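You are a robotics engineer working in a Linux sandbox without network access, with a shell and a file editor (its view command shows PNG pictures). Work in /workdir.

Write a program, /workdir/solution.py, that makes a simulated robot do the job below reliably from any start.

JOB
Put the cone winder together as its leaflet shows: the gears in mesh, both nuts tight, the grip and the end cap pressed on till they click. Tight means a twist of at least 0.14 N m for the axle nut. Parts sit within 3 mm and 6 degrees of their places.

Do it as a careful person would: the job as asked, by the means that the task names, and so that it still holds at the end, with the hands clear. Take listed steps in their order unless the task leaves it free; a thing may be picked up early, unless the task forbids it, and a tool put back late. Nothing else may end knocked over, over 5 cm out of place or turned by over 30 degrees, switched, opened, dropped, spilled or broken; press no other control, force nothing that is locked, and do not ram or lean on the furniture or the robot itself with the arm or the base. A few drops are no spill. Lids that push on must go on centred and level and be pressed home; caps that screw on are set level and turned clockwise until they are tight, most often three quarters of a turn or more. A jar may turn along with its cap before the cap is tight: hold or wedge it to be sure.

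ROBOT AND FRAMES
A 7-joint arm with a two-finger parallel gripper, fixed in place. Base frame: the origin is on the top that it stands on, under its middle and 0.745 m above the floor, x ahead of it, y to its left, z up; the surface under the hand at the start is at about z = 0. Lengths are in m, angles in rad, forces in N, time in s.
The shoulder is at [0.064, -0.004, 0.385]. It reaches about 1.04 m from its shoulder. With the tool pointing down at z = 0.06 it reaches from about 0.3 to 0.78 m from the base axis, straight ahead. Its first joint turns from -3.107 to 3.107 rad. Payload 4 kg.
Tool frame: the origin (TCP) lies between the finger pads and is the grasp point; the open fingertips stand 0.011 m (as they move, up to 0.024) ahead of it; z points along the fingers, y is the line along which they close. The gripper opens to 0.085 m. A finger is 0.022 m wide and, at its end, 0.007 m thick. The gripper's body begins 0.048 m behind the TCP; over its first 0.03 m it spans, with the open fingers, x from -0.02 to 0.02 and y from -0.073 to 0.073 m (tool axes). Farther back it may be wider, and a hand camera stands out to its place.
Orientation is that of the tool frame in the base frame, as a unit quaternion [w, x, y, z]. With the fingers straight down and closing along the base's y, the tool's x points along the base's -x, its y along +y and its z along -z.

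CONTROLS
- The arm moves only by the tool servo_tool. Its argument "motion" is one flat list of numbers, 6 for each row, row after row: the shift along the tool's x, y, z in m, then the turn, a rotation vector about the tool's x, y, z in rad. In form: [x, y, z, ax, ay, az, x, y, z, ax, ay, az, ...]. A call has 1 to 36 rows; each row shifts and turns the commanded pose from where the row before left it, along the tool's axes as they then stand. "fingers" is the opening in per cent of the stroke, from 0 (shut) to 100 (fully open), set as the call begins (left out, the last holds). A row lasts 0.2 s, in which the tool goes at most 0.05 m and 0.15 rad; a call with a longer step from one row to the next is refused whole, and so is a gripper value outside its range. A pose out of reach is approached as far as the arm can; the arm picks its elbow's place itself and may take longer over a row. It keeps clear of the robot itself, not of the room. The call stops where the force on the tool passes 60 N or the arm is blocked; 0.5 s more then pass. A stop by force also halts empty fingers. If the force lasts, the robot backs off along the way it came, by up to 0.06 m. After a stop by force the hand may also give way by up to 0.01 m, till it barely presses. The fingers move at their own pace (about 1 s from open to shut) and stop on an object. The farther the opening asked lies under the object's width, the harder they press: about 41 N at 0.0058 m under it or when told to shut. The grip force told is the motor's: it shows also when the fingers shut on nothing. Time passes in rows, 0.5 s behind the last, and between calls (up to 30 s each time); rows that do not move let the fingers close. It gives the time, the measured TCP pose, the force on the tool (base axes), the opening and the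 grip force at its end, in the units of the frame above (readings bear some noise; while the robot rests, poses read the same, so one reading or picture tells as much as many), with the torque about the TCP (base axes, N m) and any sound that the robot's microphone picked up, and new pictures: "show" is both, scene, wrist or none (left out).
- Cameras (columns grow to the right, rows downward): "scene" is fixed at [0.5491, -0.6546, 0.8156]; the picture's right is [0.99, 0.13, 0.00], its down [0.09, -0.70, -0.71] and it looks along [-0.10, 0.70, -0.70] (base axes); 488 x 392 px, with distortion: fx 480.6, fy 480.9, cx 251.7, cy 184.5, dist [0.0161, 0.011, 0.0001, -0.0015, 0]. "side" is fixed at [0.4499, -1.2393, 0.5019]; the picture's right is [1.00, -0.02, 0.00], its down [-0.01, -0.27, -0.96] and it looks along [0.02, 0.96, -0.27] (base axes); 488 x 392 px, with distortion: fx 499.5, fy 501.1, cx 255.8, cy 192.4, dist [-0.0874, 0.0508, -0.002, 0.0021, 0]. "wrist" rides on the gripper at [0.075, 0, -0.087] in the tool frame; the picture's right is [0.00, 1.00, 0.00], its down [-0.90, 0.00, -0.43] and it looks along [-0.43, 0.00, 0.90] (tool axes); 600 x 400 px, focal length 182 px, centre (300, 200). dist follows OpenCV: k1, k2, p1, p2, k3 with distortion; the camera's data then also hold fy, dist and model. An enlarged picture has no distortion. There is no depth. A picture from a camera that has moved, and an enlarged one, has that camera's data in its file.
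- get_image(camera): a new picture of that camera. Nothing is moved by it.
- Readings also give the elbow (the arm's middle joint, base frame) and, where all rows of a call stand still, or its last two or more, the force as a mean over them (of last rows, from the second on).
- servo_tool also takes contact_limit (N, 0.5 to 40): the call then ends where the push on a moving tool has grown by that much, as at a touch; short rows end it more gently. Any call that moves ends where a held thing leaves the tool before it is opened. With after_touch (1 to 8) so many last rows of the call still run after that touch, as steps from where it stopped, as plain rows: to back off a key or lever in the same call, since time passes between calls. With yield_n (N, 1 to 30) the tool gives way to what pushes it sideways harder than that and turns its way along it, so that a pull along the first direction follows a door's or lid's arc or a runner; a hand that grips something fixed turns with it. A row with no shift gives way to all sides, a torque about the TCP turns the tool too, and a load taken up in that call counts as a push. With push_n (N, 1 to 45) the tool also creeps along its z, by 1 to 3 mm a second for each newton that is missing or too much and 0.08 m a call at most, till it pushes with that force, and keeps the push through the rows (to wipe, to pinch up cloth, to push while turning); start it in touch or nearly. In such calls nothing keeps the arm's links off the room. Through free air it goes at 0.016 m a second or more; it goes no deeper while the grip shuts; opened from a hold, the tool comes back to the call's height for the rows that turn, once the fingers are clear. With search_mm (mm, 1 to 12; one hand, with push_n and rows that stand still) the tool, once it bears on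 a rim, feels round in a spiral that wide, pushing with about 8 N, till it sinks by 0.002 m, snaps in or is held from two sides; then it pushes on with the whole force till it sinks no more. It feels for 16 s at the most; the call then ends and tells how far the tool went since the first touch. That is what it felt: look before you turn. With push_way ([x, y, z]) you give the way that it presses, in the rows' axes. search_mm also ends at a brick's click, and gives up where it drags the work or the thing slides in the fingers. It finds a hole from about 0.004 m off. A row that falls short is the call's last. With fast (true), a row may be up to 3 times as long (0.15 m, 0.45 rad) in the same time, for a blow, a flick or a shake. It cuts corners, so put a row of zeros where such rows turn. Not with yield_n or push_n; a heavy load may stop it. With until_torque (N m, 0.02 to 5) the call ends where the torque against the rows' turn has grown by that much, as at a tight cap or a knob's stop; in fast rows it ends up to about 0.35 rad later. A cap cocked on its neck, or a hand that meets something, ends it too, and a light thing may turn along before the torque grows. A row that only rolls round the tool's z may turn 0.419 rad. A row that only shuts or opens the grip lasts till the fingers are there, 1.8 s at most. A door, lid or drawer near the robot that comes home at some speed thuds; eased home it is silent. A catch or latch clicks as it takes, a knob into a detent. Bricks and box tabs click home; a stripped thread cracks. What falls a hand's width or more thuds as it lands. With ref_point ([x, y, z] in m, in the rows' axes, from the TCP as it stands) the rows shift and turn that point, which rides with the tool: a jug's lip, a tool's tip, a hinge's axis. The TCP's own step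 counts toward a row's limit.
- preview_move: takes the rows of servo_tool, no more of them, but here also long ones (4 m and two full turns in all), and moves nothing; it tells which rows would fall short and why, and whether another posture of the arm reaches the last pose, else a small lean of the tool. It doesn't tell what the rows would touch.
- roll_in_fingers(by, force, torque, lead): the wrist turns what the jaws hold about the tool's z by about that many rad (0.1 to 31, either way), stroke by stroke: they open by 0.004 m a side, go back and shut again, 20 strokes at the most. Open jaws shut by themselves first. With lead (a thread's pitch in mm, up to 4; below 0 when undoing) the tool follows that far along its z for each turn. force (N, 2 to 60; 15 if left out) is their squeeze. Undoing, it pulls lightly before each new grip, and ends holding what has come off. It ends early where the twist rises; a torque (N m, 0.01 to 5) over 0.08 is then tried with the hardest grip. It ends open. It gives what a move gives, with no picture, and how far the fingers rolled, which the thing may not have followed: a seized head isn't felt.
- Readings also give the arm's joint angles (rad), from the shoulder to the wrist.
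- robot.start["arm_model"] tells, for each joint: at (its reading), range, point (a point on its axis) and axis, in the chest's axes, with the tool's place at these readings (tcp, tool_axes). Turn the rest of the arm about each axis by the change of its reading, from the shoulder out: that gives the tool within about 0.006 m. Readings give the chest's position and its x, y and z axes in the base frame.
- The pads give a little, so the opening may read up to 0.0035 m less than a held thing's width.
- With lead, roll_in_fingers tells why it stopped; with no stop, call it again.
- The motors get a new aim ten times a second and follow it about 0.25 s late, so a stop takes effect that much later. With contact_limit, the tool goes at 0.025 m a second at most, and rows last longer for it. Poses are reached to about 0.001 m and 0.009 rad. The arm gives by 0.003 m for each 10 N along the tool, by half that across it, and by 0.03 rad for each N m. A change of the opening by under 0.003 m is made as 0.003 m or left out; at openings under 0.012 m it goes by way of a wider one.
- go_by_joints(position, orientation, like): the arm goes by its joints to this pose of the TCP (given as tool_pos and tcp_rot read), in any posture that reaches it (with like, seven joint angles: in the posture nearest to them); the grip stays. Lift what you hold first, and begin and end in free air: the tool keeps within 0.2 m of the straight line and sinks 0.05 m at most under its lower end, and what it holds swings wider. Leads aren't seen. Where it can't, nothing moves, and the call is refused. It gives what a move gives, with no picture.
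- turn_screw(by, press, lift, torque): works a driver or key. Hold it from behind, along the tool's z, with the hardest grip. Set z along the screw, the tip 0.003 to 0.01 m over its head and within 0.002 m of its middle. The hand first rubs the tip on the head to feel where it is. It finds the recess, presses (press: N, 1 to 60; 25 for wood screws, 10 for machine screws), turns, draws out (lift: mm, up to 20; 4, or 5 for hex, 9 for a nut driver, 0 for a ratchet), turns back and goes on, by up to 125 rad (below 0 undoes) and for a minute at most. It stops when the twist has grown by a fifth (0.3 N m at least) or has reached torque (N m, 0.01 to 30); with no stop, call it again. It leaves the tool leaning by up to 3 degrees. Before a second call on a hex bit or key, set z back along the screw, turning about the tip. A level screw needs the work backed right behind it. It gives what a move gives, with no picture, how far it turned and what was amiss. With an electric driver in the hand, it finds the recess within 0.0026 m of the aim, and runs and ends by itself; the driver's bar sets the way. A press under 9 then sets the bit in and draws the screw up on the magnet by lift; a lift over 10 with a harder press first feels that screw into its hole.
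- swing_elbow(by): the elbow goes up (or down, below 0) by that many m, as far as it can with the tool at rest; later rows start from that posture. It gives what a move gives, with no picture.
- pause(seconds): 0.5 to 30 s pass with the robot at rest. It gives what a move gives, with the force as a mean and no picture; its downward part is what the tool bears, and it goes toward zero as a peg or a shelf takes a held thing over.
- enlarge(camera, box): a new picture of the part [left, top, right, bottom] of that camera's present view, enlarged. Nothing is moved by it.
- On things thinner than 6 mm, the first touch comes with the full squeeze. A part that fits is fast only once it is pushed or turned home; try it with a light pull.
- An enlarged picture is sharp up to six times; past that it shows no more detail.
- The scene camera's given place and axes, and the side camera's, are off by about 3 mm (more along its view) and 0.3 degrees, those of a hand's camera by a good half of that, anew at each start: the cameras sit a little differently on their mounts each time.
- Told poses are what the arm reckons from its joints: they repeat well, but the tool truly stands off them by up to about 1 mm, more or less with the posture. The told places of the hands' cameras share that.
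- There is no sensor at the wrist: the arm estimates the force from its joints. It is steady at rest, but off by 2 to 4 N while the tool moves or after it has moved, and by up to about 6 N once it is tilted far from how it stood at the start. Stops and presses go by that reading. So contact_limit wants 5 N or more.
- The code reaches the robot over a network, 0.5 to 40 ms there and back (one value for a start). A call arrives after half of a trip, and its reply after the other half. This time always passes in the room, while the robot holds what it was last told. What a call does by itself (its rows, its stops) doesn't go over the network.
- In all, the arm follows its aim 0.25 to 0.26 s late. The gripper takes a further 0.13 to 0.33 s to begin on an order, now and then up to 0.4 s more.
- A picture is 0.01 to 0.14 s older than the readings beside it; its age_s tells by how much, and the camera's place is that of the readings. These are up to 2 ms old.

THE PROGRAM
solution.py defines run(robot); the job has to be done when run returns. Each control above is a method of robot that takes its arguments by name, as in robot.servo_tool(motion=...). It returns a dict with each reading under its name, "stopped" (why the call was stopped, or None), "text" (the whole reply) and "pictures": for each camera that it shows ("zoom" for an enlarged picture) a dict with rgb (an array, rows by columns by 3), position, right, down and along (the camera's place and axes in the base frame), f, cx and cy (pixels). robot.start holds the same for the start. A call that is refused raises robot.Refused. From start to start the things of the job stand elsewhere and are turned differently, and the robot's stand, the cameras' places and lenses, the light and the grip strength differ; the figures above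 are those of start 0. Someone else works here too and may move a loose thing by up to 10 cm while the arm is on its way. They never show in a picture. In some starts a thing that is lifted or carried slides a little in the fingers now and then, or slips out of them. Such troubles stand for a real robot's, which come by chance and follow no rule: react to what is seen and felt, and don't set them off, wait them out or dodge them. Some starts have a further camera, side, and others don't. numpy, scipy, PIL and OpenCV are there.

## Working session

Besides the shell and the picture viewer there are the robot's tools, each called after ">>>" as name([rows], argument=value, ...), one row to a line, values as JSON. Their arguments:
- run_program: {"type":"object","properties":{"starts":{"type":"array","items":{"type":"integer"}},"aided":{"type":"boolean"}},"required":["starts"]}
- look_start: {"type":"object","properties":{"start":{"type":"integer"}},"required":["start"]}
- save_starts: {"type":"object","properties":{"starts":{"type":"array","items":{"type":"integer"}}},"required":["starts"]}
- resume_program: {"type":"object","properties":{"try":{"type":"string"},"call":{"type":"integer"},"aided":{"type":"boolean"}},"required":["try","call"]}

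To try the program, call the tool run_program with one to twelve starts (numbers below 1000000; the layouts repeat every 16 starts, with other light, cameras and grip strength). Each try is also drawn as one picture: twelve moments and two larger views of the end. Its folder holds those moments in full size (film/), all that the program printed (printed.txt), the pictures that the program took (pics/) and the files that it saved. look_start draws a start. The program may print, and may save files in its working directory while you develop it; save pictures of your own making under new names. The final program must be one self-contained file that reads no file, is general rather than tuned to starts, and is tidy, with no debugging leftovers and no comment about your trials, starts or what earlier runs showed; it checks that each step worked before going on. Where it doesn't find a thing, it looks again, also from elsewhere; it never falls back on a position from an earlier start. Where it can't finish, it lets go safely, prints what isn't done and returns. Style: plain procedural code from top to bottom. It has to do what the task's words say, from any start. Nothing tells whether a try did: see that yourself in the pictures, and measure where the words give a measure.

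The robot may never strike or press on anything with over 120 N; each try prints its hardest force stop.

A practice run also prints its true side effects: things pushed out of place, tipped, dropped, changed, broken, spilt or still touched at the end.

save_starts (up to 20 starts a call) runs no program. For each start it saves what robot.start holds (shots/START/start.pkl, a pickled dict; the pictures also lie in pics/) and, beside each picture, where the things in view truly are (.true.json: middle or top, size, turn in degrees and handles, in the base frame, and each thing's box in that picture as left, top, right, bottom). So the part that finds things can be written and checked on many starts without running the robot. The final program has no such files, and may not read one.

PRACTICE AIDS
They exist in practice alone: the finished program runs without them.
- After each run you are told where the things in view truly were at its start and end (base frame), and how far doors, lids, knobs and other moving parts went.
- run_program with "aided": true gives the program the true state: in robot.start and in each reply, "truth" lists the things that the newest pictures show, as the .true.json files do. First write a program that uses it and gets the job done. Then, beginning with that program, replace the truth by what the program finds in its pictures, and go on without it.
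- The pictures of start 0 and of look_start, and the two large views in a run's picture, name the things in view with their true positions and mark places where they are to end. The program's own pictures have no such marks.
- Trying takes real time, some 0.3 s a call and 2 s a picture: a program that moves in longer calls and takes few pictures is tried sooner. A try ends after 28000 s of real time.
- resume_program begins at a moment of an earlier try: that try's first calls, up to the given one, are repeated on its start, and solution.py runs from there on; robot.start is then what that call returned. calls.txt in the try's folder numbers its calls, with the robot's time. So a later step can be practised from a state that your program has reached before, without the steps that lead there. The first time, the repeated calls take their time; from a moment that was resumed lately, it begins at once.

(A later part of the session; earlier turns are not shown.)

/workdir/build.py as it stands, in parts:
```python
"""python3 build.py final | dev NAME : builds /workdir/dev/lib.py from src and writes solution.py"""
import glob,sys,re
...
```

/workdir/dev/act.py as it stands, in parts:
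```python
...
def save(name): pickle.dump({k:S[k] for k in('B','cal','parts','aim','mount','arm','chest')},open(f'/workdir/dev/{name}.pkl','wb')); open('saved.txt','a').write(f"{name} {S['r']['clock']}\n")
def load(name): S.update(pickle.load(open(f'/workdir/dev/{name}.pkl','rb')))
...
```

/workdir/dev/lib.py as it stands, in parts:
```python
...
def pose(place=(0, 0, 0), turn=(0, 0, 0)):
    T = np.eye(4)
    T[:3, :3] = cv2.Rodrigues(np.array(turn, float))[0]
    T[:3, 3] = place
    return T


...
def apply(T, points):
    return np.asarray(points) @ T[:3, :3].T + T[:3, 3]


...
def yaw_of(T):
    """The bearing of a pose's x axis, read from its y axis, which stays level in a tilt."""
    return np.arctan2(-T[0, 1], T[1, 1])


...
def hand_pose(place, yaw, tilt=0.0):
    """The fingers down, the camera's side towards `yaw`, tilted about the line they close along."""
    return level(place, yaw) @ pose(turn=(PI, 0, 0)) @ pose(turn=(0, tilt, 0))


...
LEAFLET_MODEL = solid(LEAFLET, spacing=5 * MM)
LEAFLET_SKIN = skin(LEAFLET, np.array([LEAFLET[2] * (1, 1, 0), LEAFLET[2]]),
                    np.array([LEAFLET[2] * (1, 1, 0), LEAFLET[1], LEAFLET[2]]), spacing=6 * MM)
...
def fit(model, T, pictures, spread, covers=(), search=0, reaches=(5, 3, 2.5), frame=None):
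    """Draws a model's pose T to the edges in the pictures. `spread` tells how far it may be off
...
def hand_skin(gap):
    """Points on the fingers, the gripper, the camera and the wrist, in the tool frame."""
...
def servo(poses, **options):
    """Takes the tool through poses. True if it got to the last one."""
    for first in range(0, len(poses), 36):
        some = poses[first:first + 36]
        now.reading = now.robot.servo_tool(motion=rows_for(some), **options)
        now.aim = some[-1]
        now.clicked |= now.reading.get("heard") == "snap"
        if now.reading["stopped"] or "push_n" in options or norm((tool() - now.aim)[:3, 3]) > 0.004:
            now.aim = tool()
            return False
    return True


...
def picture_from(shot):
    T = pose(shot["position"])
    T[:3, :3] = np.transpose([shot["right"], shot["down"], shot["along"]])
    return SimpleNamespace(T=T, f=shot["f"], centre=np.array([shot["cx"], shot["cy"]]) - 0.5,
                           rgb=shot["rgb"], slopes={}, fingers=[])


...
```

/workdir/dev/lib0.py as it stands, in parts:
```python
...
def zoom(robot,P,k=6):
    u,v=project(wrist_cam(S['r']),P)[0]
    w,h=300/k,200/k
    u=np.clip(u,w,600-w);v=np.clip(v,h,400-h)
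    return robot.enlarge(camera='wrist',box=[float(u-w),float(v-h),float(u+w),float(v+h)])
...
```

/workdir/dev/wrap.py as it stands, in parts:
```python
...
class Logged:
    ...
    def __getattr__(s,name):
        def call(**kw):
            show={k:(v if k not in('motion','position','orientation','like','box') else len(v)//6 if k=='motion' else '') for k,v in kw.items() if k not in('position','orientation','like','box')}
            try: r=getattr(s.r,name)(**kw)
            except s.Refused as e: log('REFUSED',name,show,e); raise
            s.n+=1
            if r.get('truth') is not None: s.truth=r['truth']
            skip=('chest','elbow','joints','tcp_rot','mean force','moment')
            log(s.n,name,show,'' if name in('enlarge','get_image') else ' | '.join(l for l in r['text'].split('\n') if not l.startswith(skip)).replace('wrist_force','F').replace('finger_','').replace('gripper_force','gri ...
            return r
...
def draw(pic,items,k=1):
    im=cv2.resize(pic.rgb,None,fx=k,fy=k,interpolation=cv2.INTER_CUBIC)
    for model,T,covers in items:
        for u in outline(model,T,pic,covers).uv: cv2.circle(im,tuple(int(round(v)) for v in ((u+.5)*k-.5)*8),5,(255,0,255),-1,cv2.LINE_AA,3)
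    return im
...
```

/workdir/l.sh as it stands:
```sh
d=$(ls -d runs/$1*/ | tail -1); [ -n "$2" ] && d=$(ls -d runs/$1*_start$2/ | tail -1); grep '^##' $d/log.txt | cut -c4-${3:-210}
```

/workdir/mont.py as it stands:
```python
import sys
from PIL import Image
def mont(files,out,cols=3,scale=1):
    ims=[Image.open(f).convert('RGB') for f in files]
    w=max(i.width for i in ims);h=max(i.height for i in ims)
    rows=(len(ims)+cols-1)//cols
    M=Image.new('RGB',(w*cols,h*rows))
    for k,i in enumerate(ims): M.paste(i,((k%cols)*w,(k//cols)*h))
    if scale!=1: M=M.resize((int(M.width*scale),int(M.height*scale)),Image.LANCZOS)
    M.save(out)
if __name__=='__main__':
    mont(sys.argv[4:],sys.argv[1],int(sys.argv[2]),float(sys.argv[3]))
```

```bash
cd /workdir; cat tr.py; python3 - <<'E'
import json,glob
for f in sorted(glob.glob('shots/*/pics/000_scene.true.json'))[:16]:
    for t in json.load(open(f)) if isinstance(json.load(open(f)),list) else json.load(open(f))['things']:
        if 'leaflet' in t['name'] and 'cone' in t['name']: print(f.split('/')[1],t)
E
d=runs/028_start125; ls $d/pics | grep zoom.png | head -18 | tr '\n' ' '; ls $d/film
```

```text
import json,glob,pickle,numpy as np
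def truth(s):
    T=[]
    for f in glob.glob(f'shots/{s}/pics/*.true.json'):
        for t in json.load(open(f))['things']:
            if not any(u['name']==t['name'] and np.allclose(u['centre'],t['centre'],atol=.002) for u in T): T.append(t)
    return T
if __name__=='__main__':
    import matplotlib; matplotlib.use('Agg')
12 {'name': 'cone winder leaflet', 'centre': [0.435, 0.564, 0.133], 'size': [0.42, 0.193, 0.265], 'yaw': 0.0, 'tilt': 0, 'foot_top_z': [0.0, 0.265], 'box': [345, 76, 512, 294]}
7 {'name': 'cone winder leaflet', 'centre': [0.435, 0.564, 0.133], 'size': [0.42, 0.193, 0.265], 'yaw': 0.0, 'tilt': 0, 'foot_top_z': [0.0, 0.265], 'box': [276, 28, 503, 235]}
001_zoom.png 005_zoom.png 010_zoom.png 011_zoom.png 016_zoom.png 017_zoom.png 023_zoom.png 024_zoom.png 029_zoom.png 030_zoom.png 035_zoom.png 038_zoom.png 042_zoom.png 045_zoom.png 049_zoom.png 052_zoom.png 057_zoom.png 058_zoom.png 00_0s.png
01_32s.png
02_62s.png
03_101s.png
04_140s.png
05_181s.png
06_225s.png
07_282s.png
08_493s.png
09_704s.png
10_867s.png
11_1025s.png
```

```bash
cd /workdir; cat > /tmp/lf.py <<'E'
import sys,json,glob,re; sys.path.insert(0,'/workdir/dev')
from wrap import *
def load(f):
    j=json.load(open(f.replace('.png','.json'))); j['rgb']=np.array(Image.open(f).convert('RGB')); return picture_from(j)
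if __name__=='__main__':
  ims=[]
  for d in sorted(glob.glob('runs/028*')):
    fs=sorted(glob.glob(d+'/pics/*zoom.png'))[10:16]
    B=pickle.load(open(d+'/dbg_001.pkl','rb'))[-1]
    P=[load(f) for f in fs]
    for p in P: p.eye=p.T
    L,s,_=fit(LEAFLET_MODEL,B@pose((0,.148,0)),P[-3:],[0.02, 0.02, 0, 0, 0, 0.05], search=20, reaches=(6, 4, 3))
    U=inv(B)@L; print(d,np.round(U[:3,3]*1e3,1),round(np.degrees(yaw_of(U)),1),round(s,2))
    if d.endswith(('125','120')): ims+=[draw(p,[(LEAFLET_MODEL,L,())]) for p in P[-3:]]
  Image.fromarray(np.vstack([np.hstack(ims[:3]),np.hstack(ims[3:])])).save('/tmp/m.png')
E
python3 /tmp/lf.py
```

```text
runs/028_start112 [  1.9 146.9   0. ] -0.2 0.9
runs/028_start115 [ -1.6 148.4   0. ] 0.2 0.79
runs/028_start116 [  1.3 146.4   0. ] -0.0 0.82
runs/028_start117 [ -1. 148.   0.] -0.0 0.78
runs/028_start120 [ -8.4 155.6   0. ] 0.8 0.79
runs/028_start123 [-23.2 151.6   0. ] 0.5 0.89
runs/028_start124 [  1.1 149.    0. ] -0.1 0.84
runs/028_start125 [  0.8 150.    0. ] -0.1 0.87
runs/028_start127 [ -1.1 149.2   0. ] -0.1 0.85
```

View /tmp/m.png

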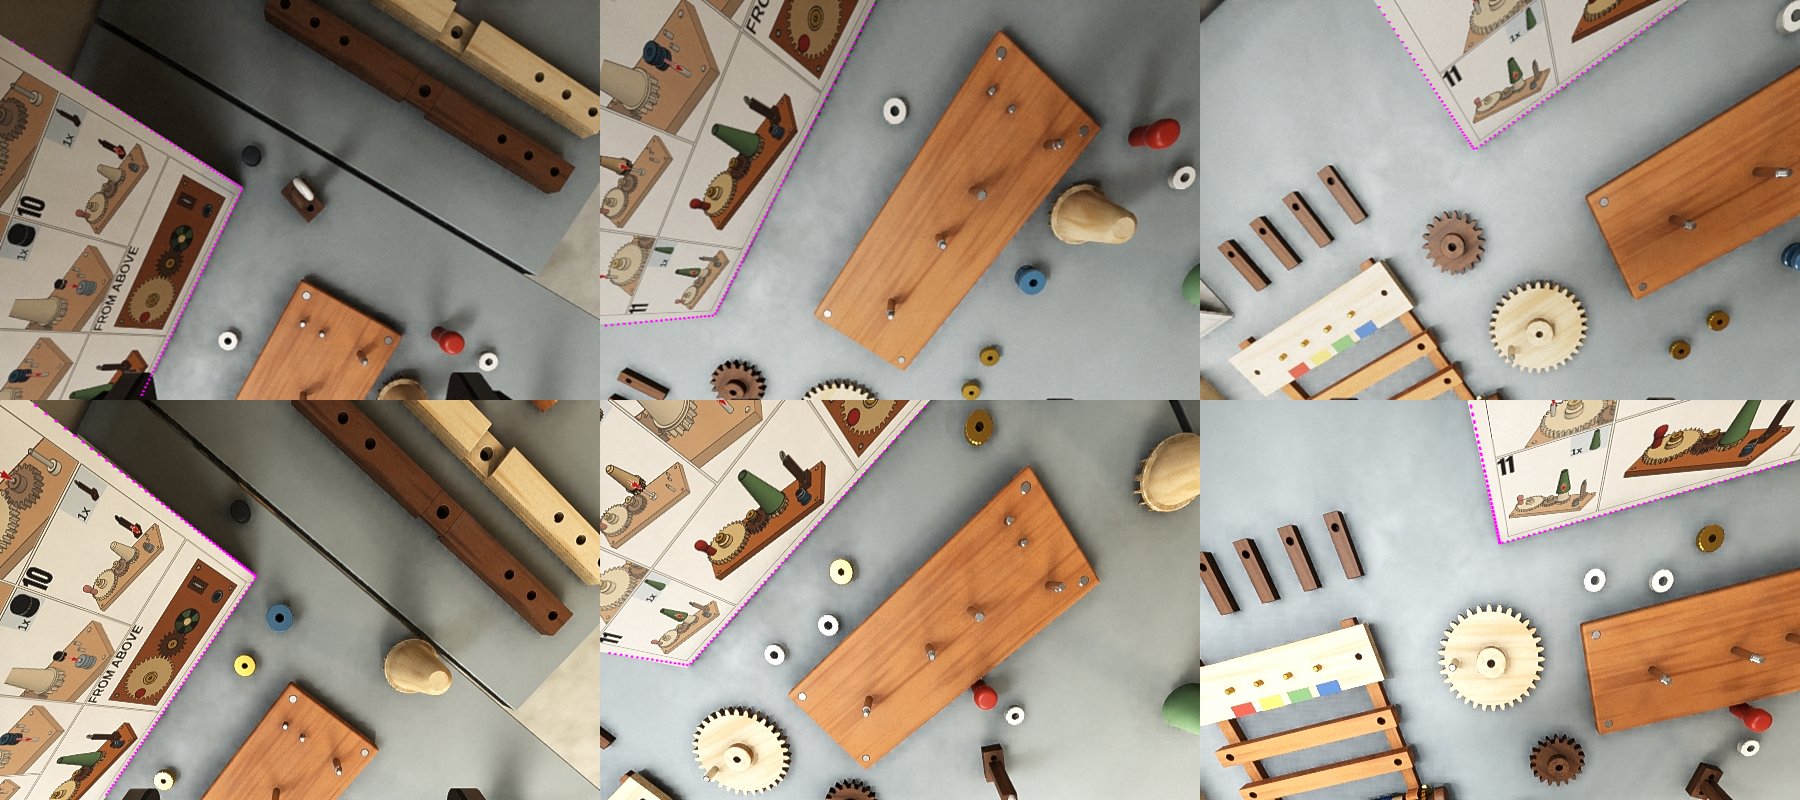

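```bash
cd /workdir; cat > /tmp/n.py <<'E'
import sys; sys.path.insert(0,'/workdir/dev')
from wrap import *
B=pickle.load(open('runs/028_start125/dbg_001.pkl','rb'))[-1]
L=B@pose((0,.1475,0)); tree=cKDTree(apply(L,LEAFLET_SKIN)); body=hand_skin(.032)
for z in (.15,.12,.1,.08,.06,.03):
    G=hand_pose((.6304,.5092,z),np.radians(-144),.25)
    d,i=tree.query(apply(G,body)); k=np.argsort(d)[[0,5,20]]
    print(z,[(round(d[j]*1e3,1),np.round(body[j]*1e3).tolist()) for j in k])
E
python3 /tmp/n.py; sed -n '1,45p' runs/028_start120/log.txt | grep -v 'enlarge\|get_im' | sed "s/servo_tool/sv/; s/'motion'/m/; s/ | gap.*| q:/ q/" | cut -c1-110; python3 mont.py /tmp/m.png 2 1.3 runs/028_start125/film/10_867s.png runs/028_start120/film/00_0s.png
```

```text
0.15 [(np.float64(7.7), [8.0, 49.0, -21.0]), (np.float64(7.9), [9.0, 60.0, -48.0]), (np.float64(10.0), [0.0, 58.0, -44.0])]
0.12 [(np.float64(0.9), [19.0, 63.0, -57.0]), (np.float64(2.2), [20.0, 69.0, -70.0]), (np.float64(5.4), [20.0, 67.0, -78.0])]
0.1 [(np.float64(1.6), [20.0, 65.0, -90.0]), (np.float64(7.6), [14.0, 38.0, -17.0]), (np.float64(9.9), [13.0, 30.0, -1.0])]
0.08 [(np.float64(8.7), [20.0, 65.0, -90.0]), (np.float64(13.3), [14.0, 30.0, -13.0]), (np.float64(17.9), [19.0, 65.0, -61.0])]
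0.06 [(np.float64(10.6), [22.0, 30.0, -48.0]), (np.float64(19.2), [30.0, 48.0, -137.0]), (np.float64(24.3), [14.0, 38.0, -17.0])]
0.03 [(np.float64(8.4), [37.0, 48.0, -137.0]), (np.float64(14.4), [11.0, 20.0, 24.0]), (np.float64(18.6), [6.0, 29.0, 17.0])]
2 go_by_joints {} t: 8.0 | p: [0.2908, -0.4051, 0.32] | F: [-0.4, -0.2, 1.5] q [-1.044, 0.449, 0.012, 1.566, 0
3 sv {m: 2} t: 9.0 | p: [0.2904, -0.4052, 0.3201] | F: [-0.5, -0.3, 1.4] q [-1.045, 0.447, 0.012, 1.566, 0.0, 
5 go_by_joints {} t: 17.5 | p: [0.3239, -0.4362, 0.1995] | F: [1.3, 0.3, 1.3] q [-1.0, 0.689, 0.049, 1.573, -0
6 sv {m: 2} t: 18.5 | p: [0.3239, -0.4362, 0.1997] | F: [1.0, 0.4, 1.3] q [-1.0, 0.689, 0.049, 1.573, -0.042, 
10 go_by_joints {} t: 23.8 | p: [0.3236, -0.436, 0.1399] | F: [1.3, 1.6, 0.4] q [-1.035, 0.789, -0.009, 1.613,
11 sv {m: 2} t: 24.7 | p: [0.3239, -0.436, 0.1252] | F: [0.5, 1.6, -0.7] q [-1.031, 0.815, -0.007, 1.62, 0.009
15 sv {m: 2} t: 25.9 | p: [0.3242, -0.4361, 0.1397] | F: [0.7, 0.7, -0.3] q [-1.03, 0.789, -0.005, 1.613, 0.00
16 go_by_joints {} t: 31.1 | p: [0.3239, -0.4355, 0.2] | F: [0.9, -0.1, -0.8] q [-1.042, 0.688, -0.021, 1.576,
17 sv {m: 2} t: 32.1 | p: [0.3239, -0.4355, 0.1999] | F: [1.0, 0.2, -1.0] q [-1.042, 0.688, -0.021, 1.576, 0.0
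21 go_by_joints {} t: 37.5 | p: [0.3236, -0.4361, 0.1404] | F: [0.2, 0.5, 0.4] q [-1.045, 0.787, -0.024, 1.613
22 sv {m: 2} t: 38.4 | p: [0.3238, -0.4352, 0.1246] | F: [0.8, 0.1, 0.5] q [-1.028, 0.815, 0.002, 1.621, -0.00
## 25 38 find_board -> T[320.3, -434.7, 0.0] yaw -90.1 lean 0.0
26 sv {m: 8} t: 42.2 | p: [0.3241, -0.436, 0.3205] | F: [0.4, 1.6, -0.2] q [-1.042, 0.545, -0.021, 1.401, 0.01
27 go_by_joints {} t: 49.7 | p: [0.1307, -0.2505, 0.32] | F: [1.2, 0.9, -0.3] q [-1.189, 0.082, 0.12, 2.086, -
28 sv {m: 2} t: 50.7 | p: [0.1307, -0.2506, 0.3198] | F: [1.2, 0.9, -0.3] q [-1.189, 0.082, 0.12, 2.086, -0.01
30 go_by_joints {} t: 52.2 | p: [0.1147, -0.3949, 0.3194] | F: [1.8, 1.1, 0.0] q [-1.435, 0.309, 0.005, 1.784,
31 sv {m: 2} t: 53.2 | p: [0.115, -0.3951, 0.3202] | F: [1.1, 0.5, -0.7] q [-1.429, 0.304, 0.007, 1.787, 0.0, 
33 go_by_joints {} t: 55.7 | p: [0.1147, -0.6001, 0.3191] | F: [-0.2, 0.2, -1.0] q [-1.466, 0.712, 0.033, 1.10
34 sv {m: 2} t: 56.6 | p: [0.1147, -0.5997, 0.3198] | F: [-0.7, 0.0, -0.8] q [-1.466, 0.71, 0.033, 1.103, -0.0
36 go_by_joints {} t: 58.5 | p: [0.377, -0.5749, 0.3207] | F: [-1.2, 2.1, 0.7] q [-1.068, 0.712, 0.0, 1.126, 0
37 sv {m: 2} t: 59.4 | p: [0.3765, -0.5751, 0.3202] | F: [0.6, 0.2, 0.5] q [-1.072, 0.712, -0.002, 1.127, 0.0,
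39 go_by_joints {} t: 61.2 | p: [0.3475, -0.4015, 0.32] | F: [-0.4, 1.1, 0.4] q [-0.967, 0.51, -0.026, 1.464, 
40 sv {m: 2} t: 62.1 | p: [0.3473, -0.402, 0.3199] | F: [-0.3, 0.7, 0.5] q [-0.969, 0.51, -0.026, 1.463, 0.014
42 go_by_joints {} t: 64.0 | p: [0.3859, -0.1938, 0.3203] | F: [-0.1, -0.1, -0.7] q [-0.525, 0.26, 0.016, 1.85
43 sv {m: 2} t: 65.0 | p: [0.3859, -0.1943, 0.3201] | F: [-0.2, -0.3, -0.4] q [-0.527, 0.262, 0.016, 1.848, -0
```

View /tmp/m.png

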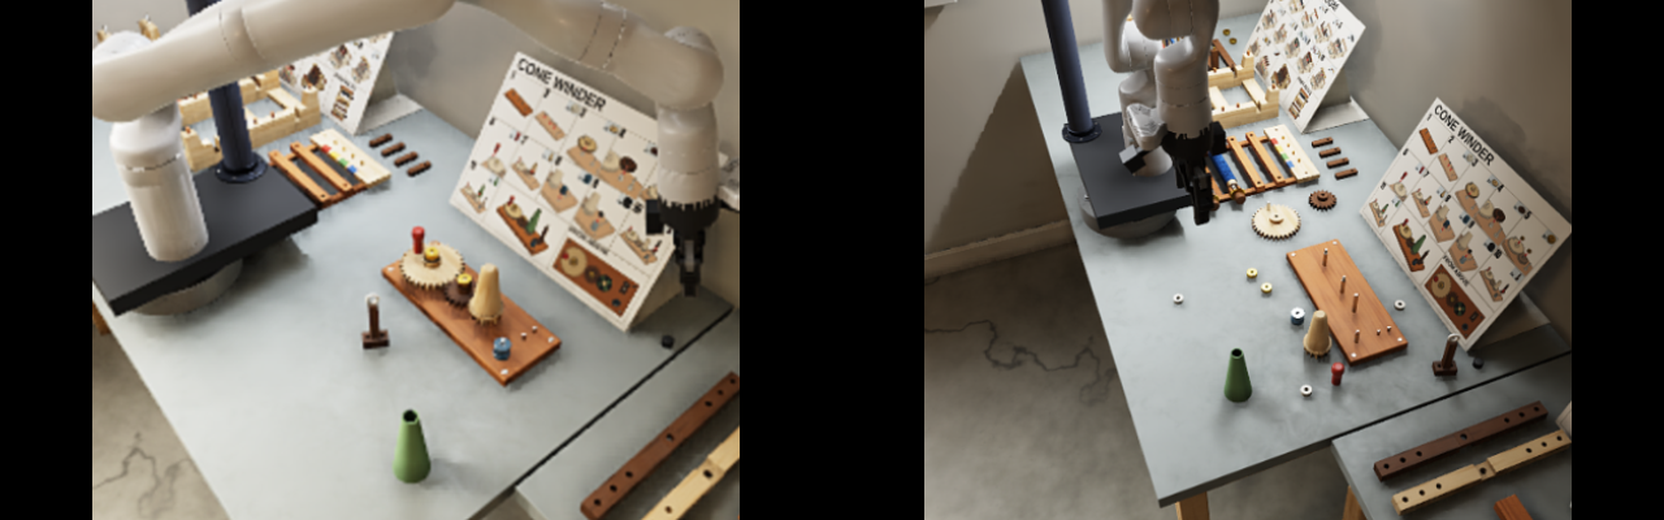

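```bash
cd /workdir; d=runs/028_start120; ./l.sh 028 120 | grep -A12 LOST | cut -c1-150; python3 - <<'E'
import sys; sys.path.insert(0,'/workdir/dev')
from wrap import *
ims=[]
for n in (45,47,48,49,50,51):
    p=pickle.load(open(f'runs/028_start120/dbg_{n:03d}.pkl','rb'))[2]; ims.append(np.uint8(255*(p.rgb/255)**.6)[::2,::2] if False else cv2.resize(np.uint8(255*(p.rgb/255)**.6),(450,300)))
Image.fromarray(np.vstack([np.hstack(ims[:3]),np.hstack(ims[3:])])).save('/tmp/m.png')
E
```

```text
LOST 373 end cap T[184.7, -378.0, 149.6] yaw 84.1 lean 149.2 board [-56.5, -135.6, 149.6]
true [([123.2, 74.9, 7.0], 180, [0.0, 0.013])]
374 874 measure_held -> False
374 874 set_down -> False
394 902 find end cap [184.7, -378.0, 0.0] -> end cap
399 909 measure_part end cap -> True T[394.8, -557.4, 0.0] yaw -0.0 lean 0.0 TRUE-d [0.2, -0.6, 0.7] yaw 70.0 tilt 180 dbg 47
402 913 go_over [8] end cap -> T[394.8, -557.4, 27.0] yaw -180.0 lean 180.0
406 918 measure_held 0 -> True score 0.54 grasp [-0.7, -0.1, 26.5] d [-0.9, -0.1, -0.0] [0.0, 0.7, -0.0] TRUE-d [1.2, -0.8, 0.7] yaw 70.0 tilt 178 dbg
407 920 pick_up end cap [60] -> True
413 929 pin_shift None [290.1, -546.6, 51.7] -> T[0.0, 0.3, -0.0] yaw -0.0 lean 0.0
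414 929 measure_held -> True score 0.76 grasp [-0.9, 0.1, 25.7] d [-0.1, 0.2, -0.8] [0.0, -0.2, 0.0] TRUE-d [0.0, -1.7, 0.1] yaw -14.0 tilt 178 dbg 49
418 950 lower_on [60] 0.0517 None 0.005 -> 0.0073
425 956 pin_shift None [290.1, -546.6, 51.7] -> T[0.2, 0.2, -0.1] yaw -0.0 lean 0.0
```

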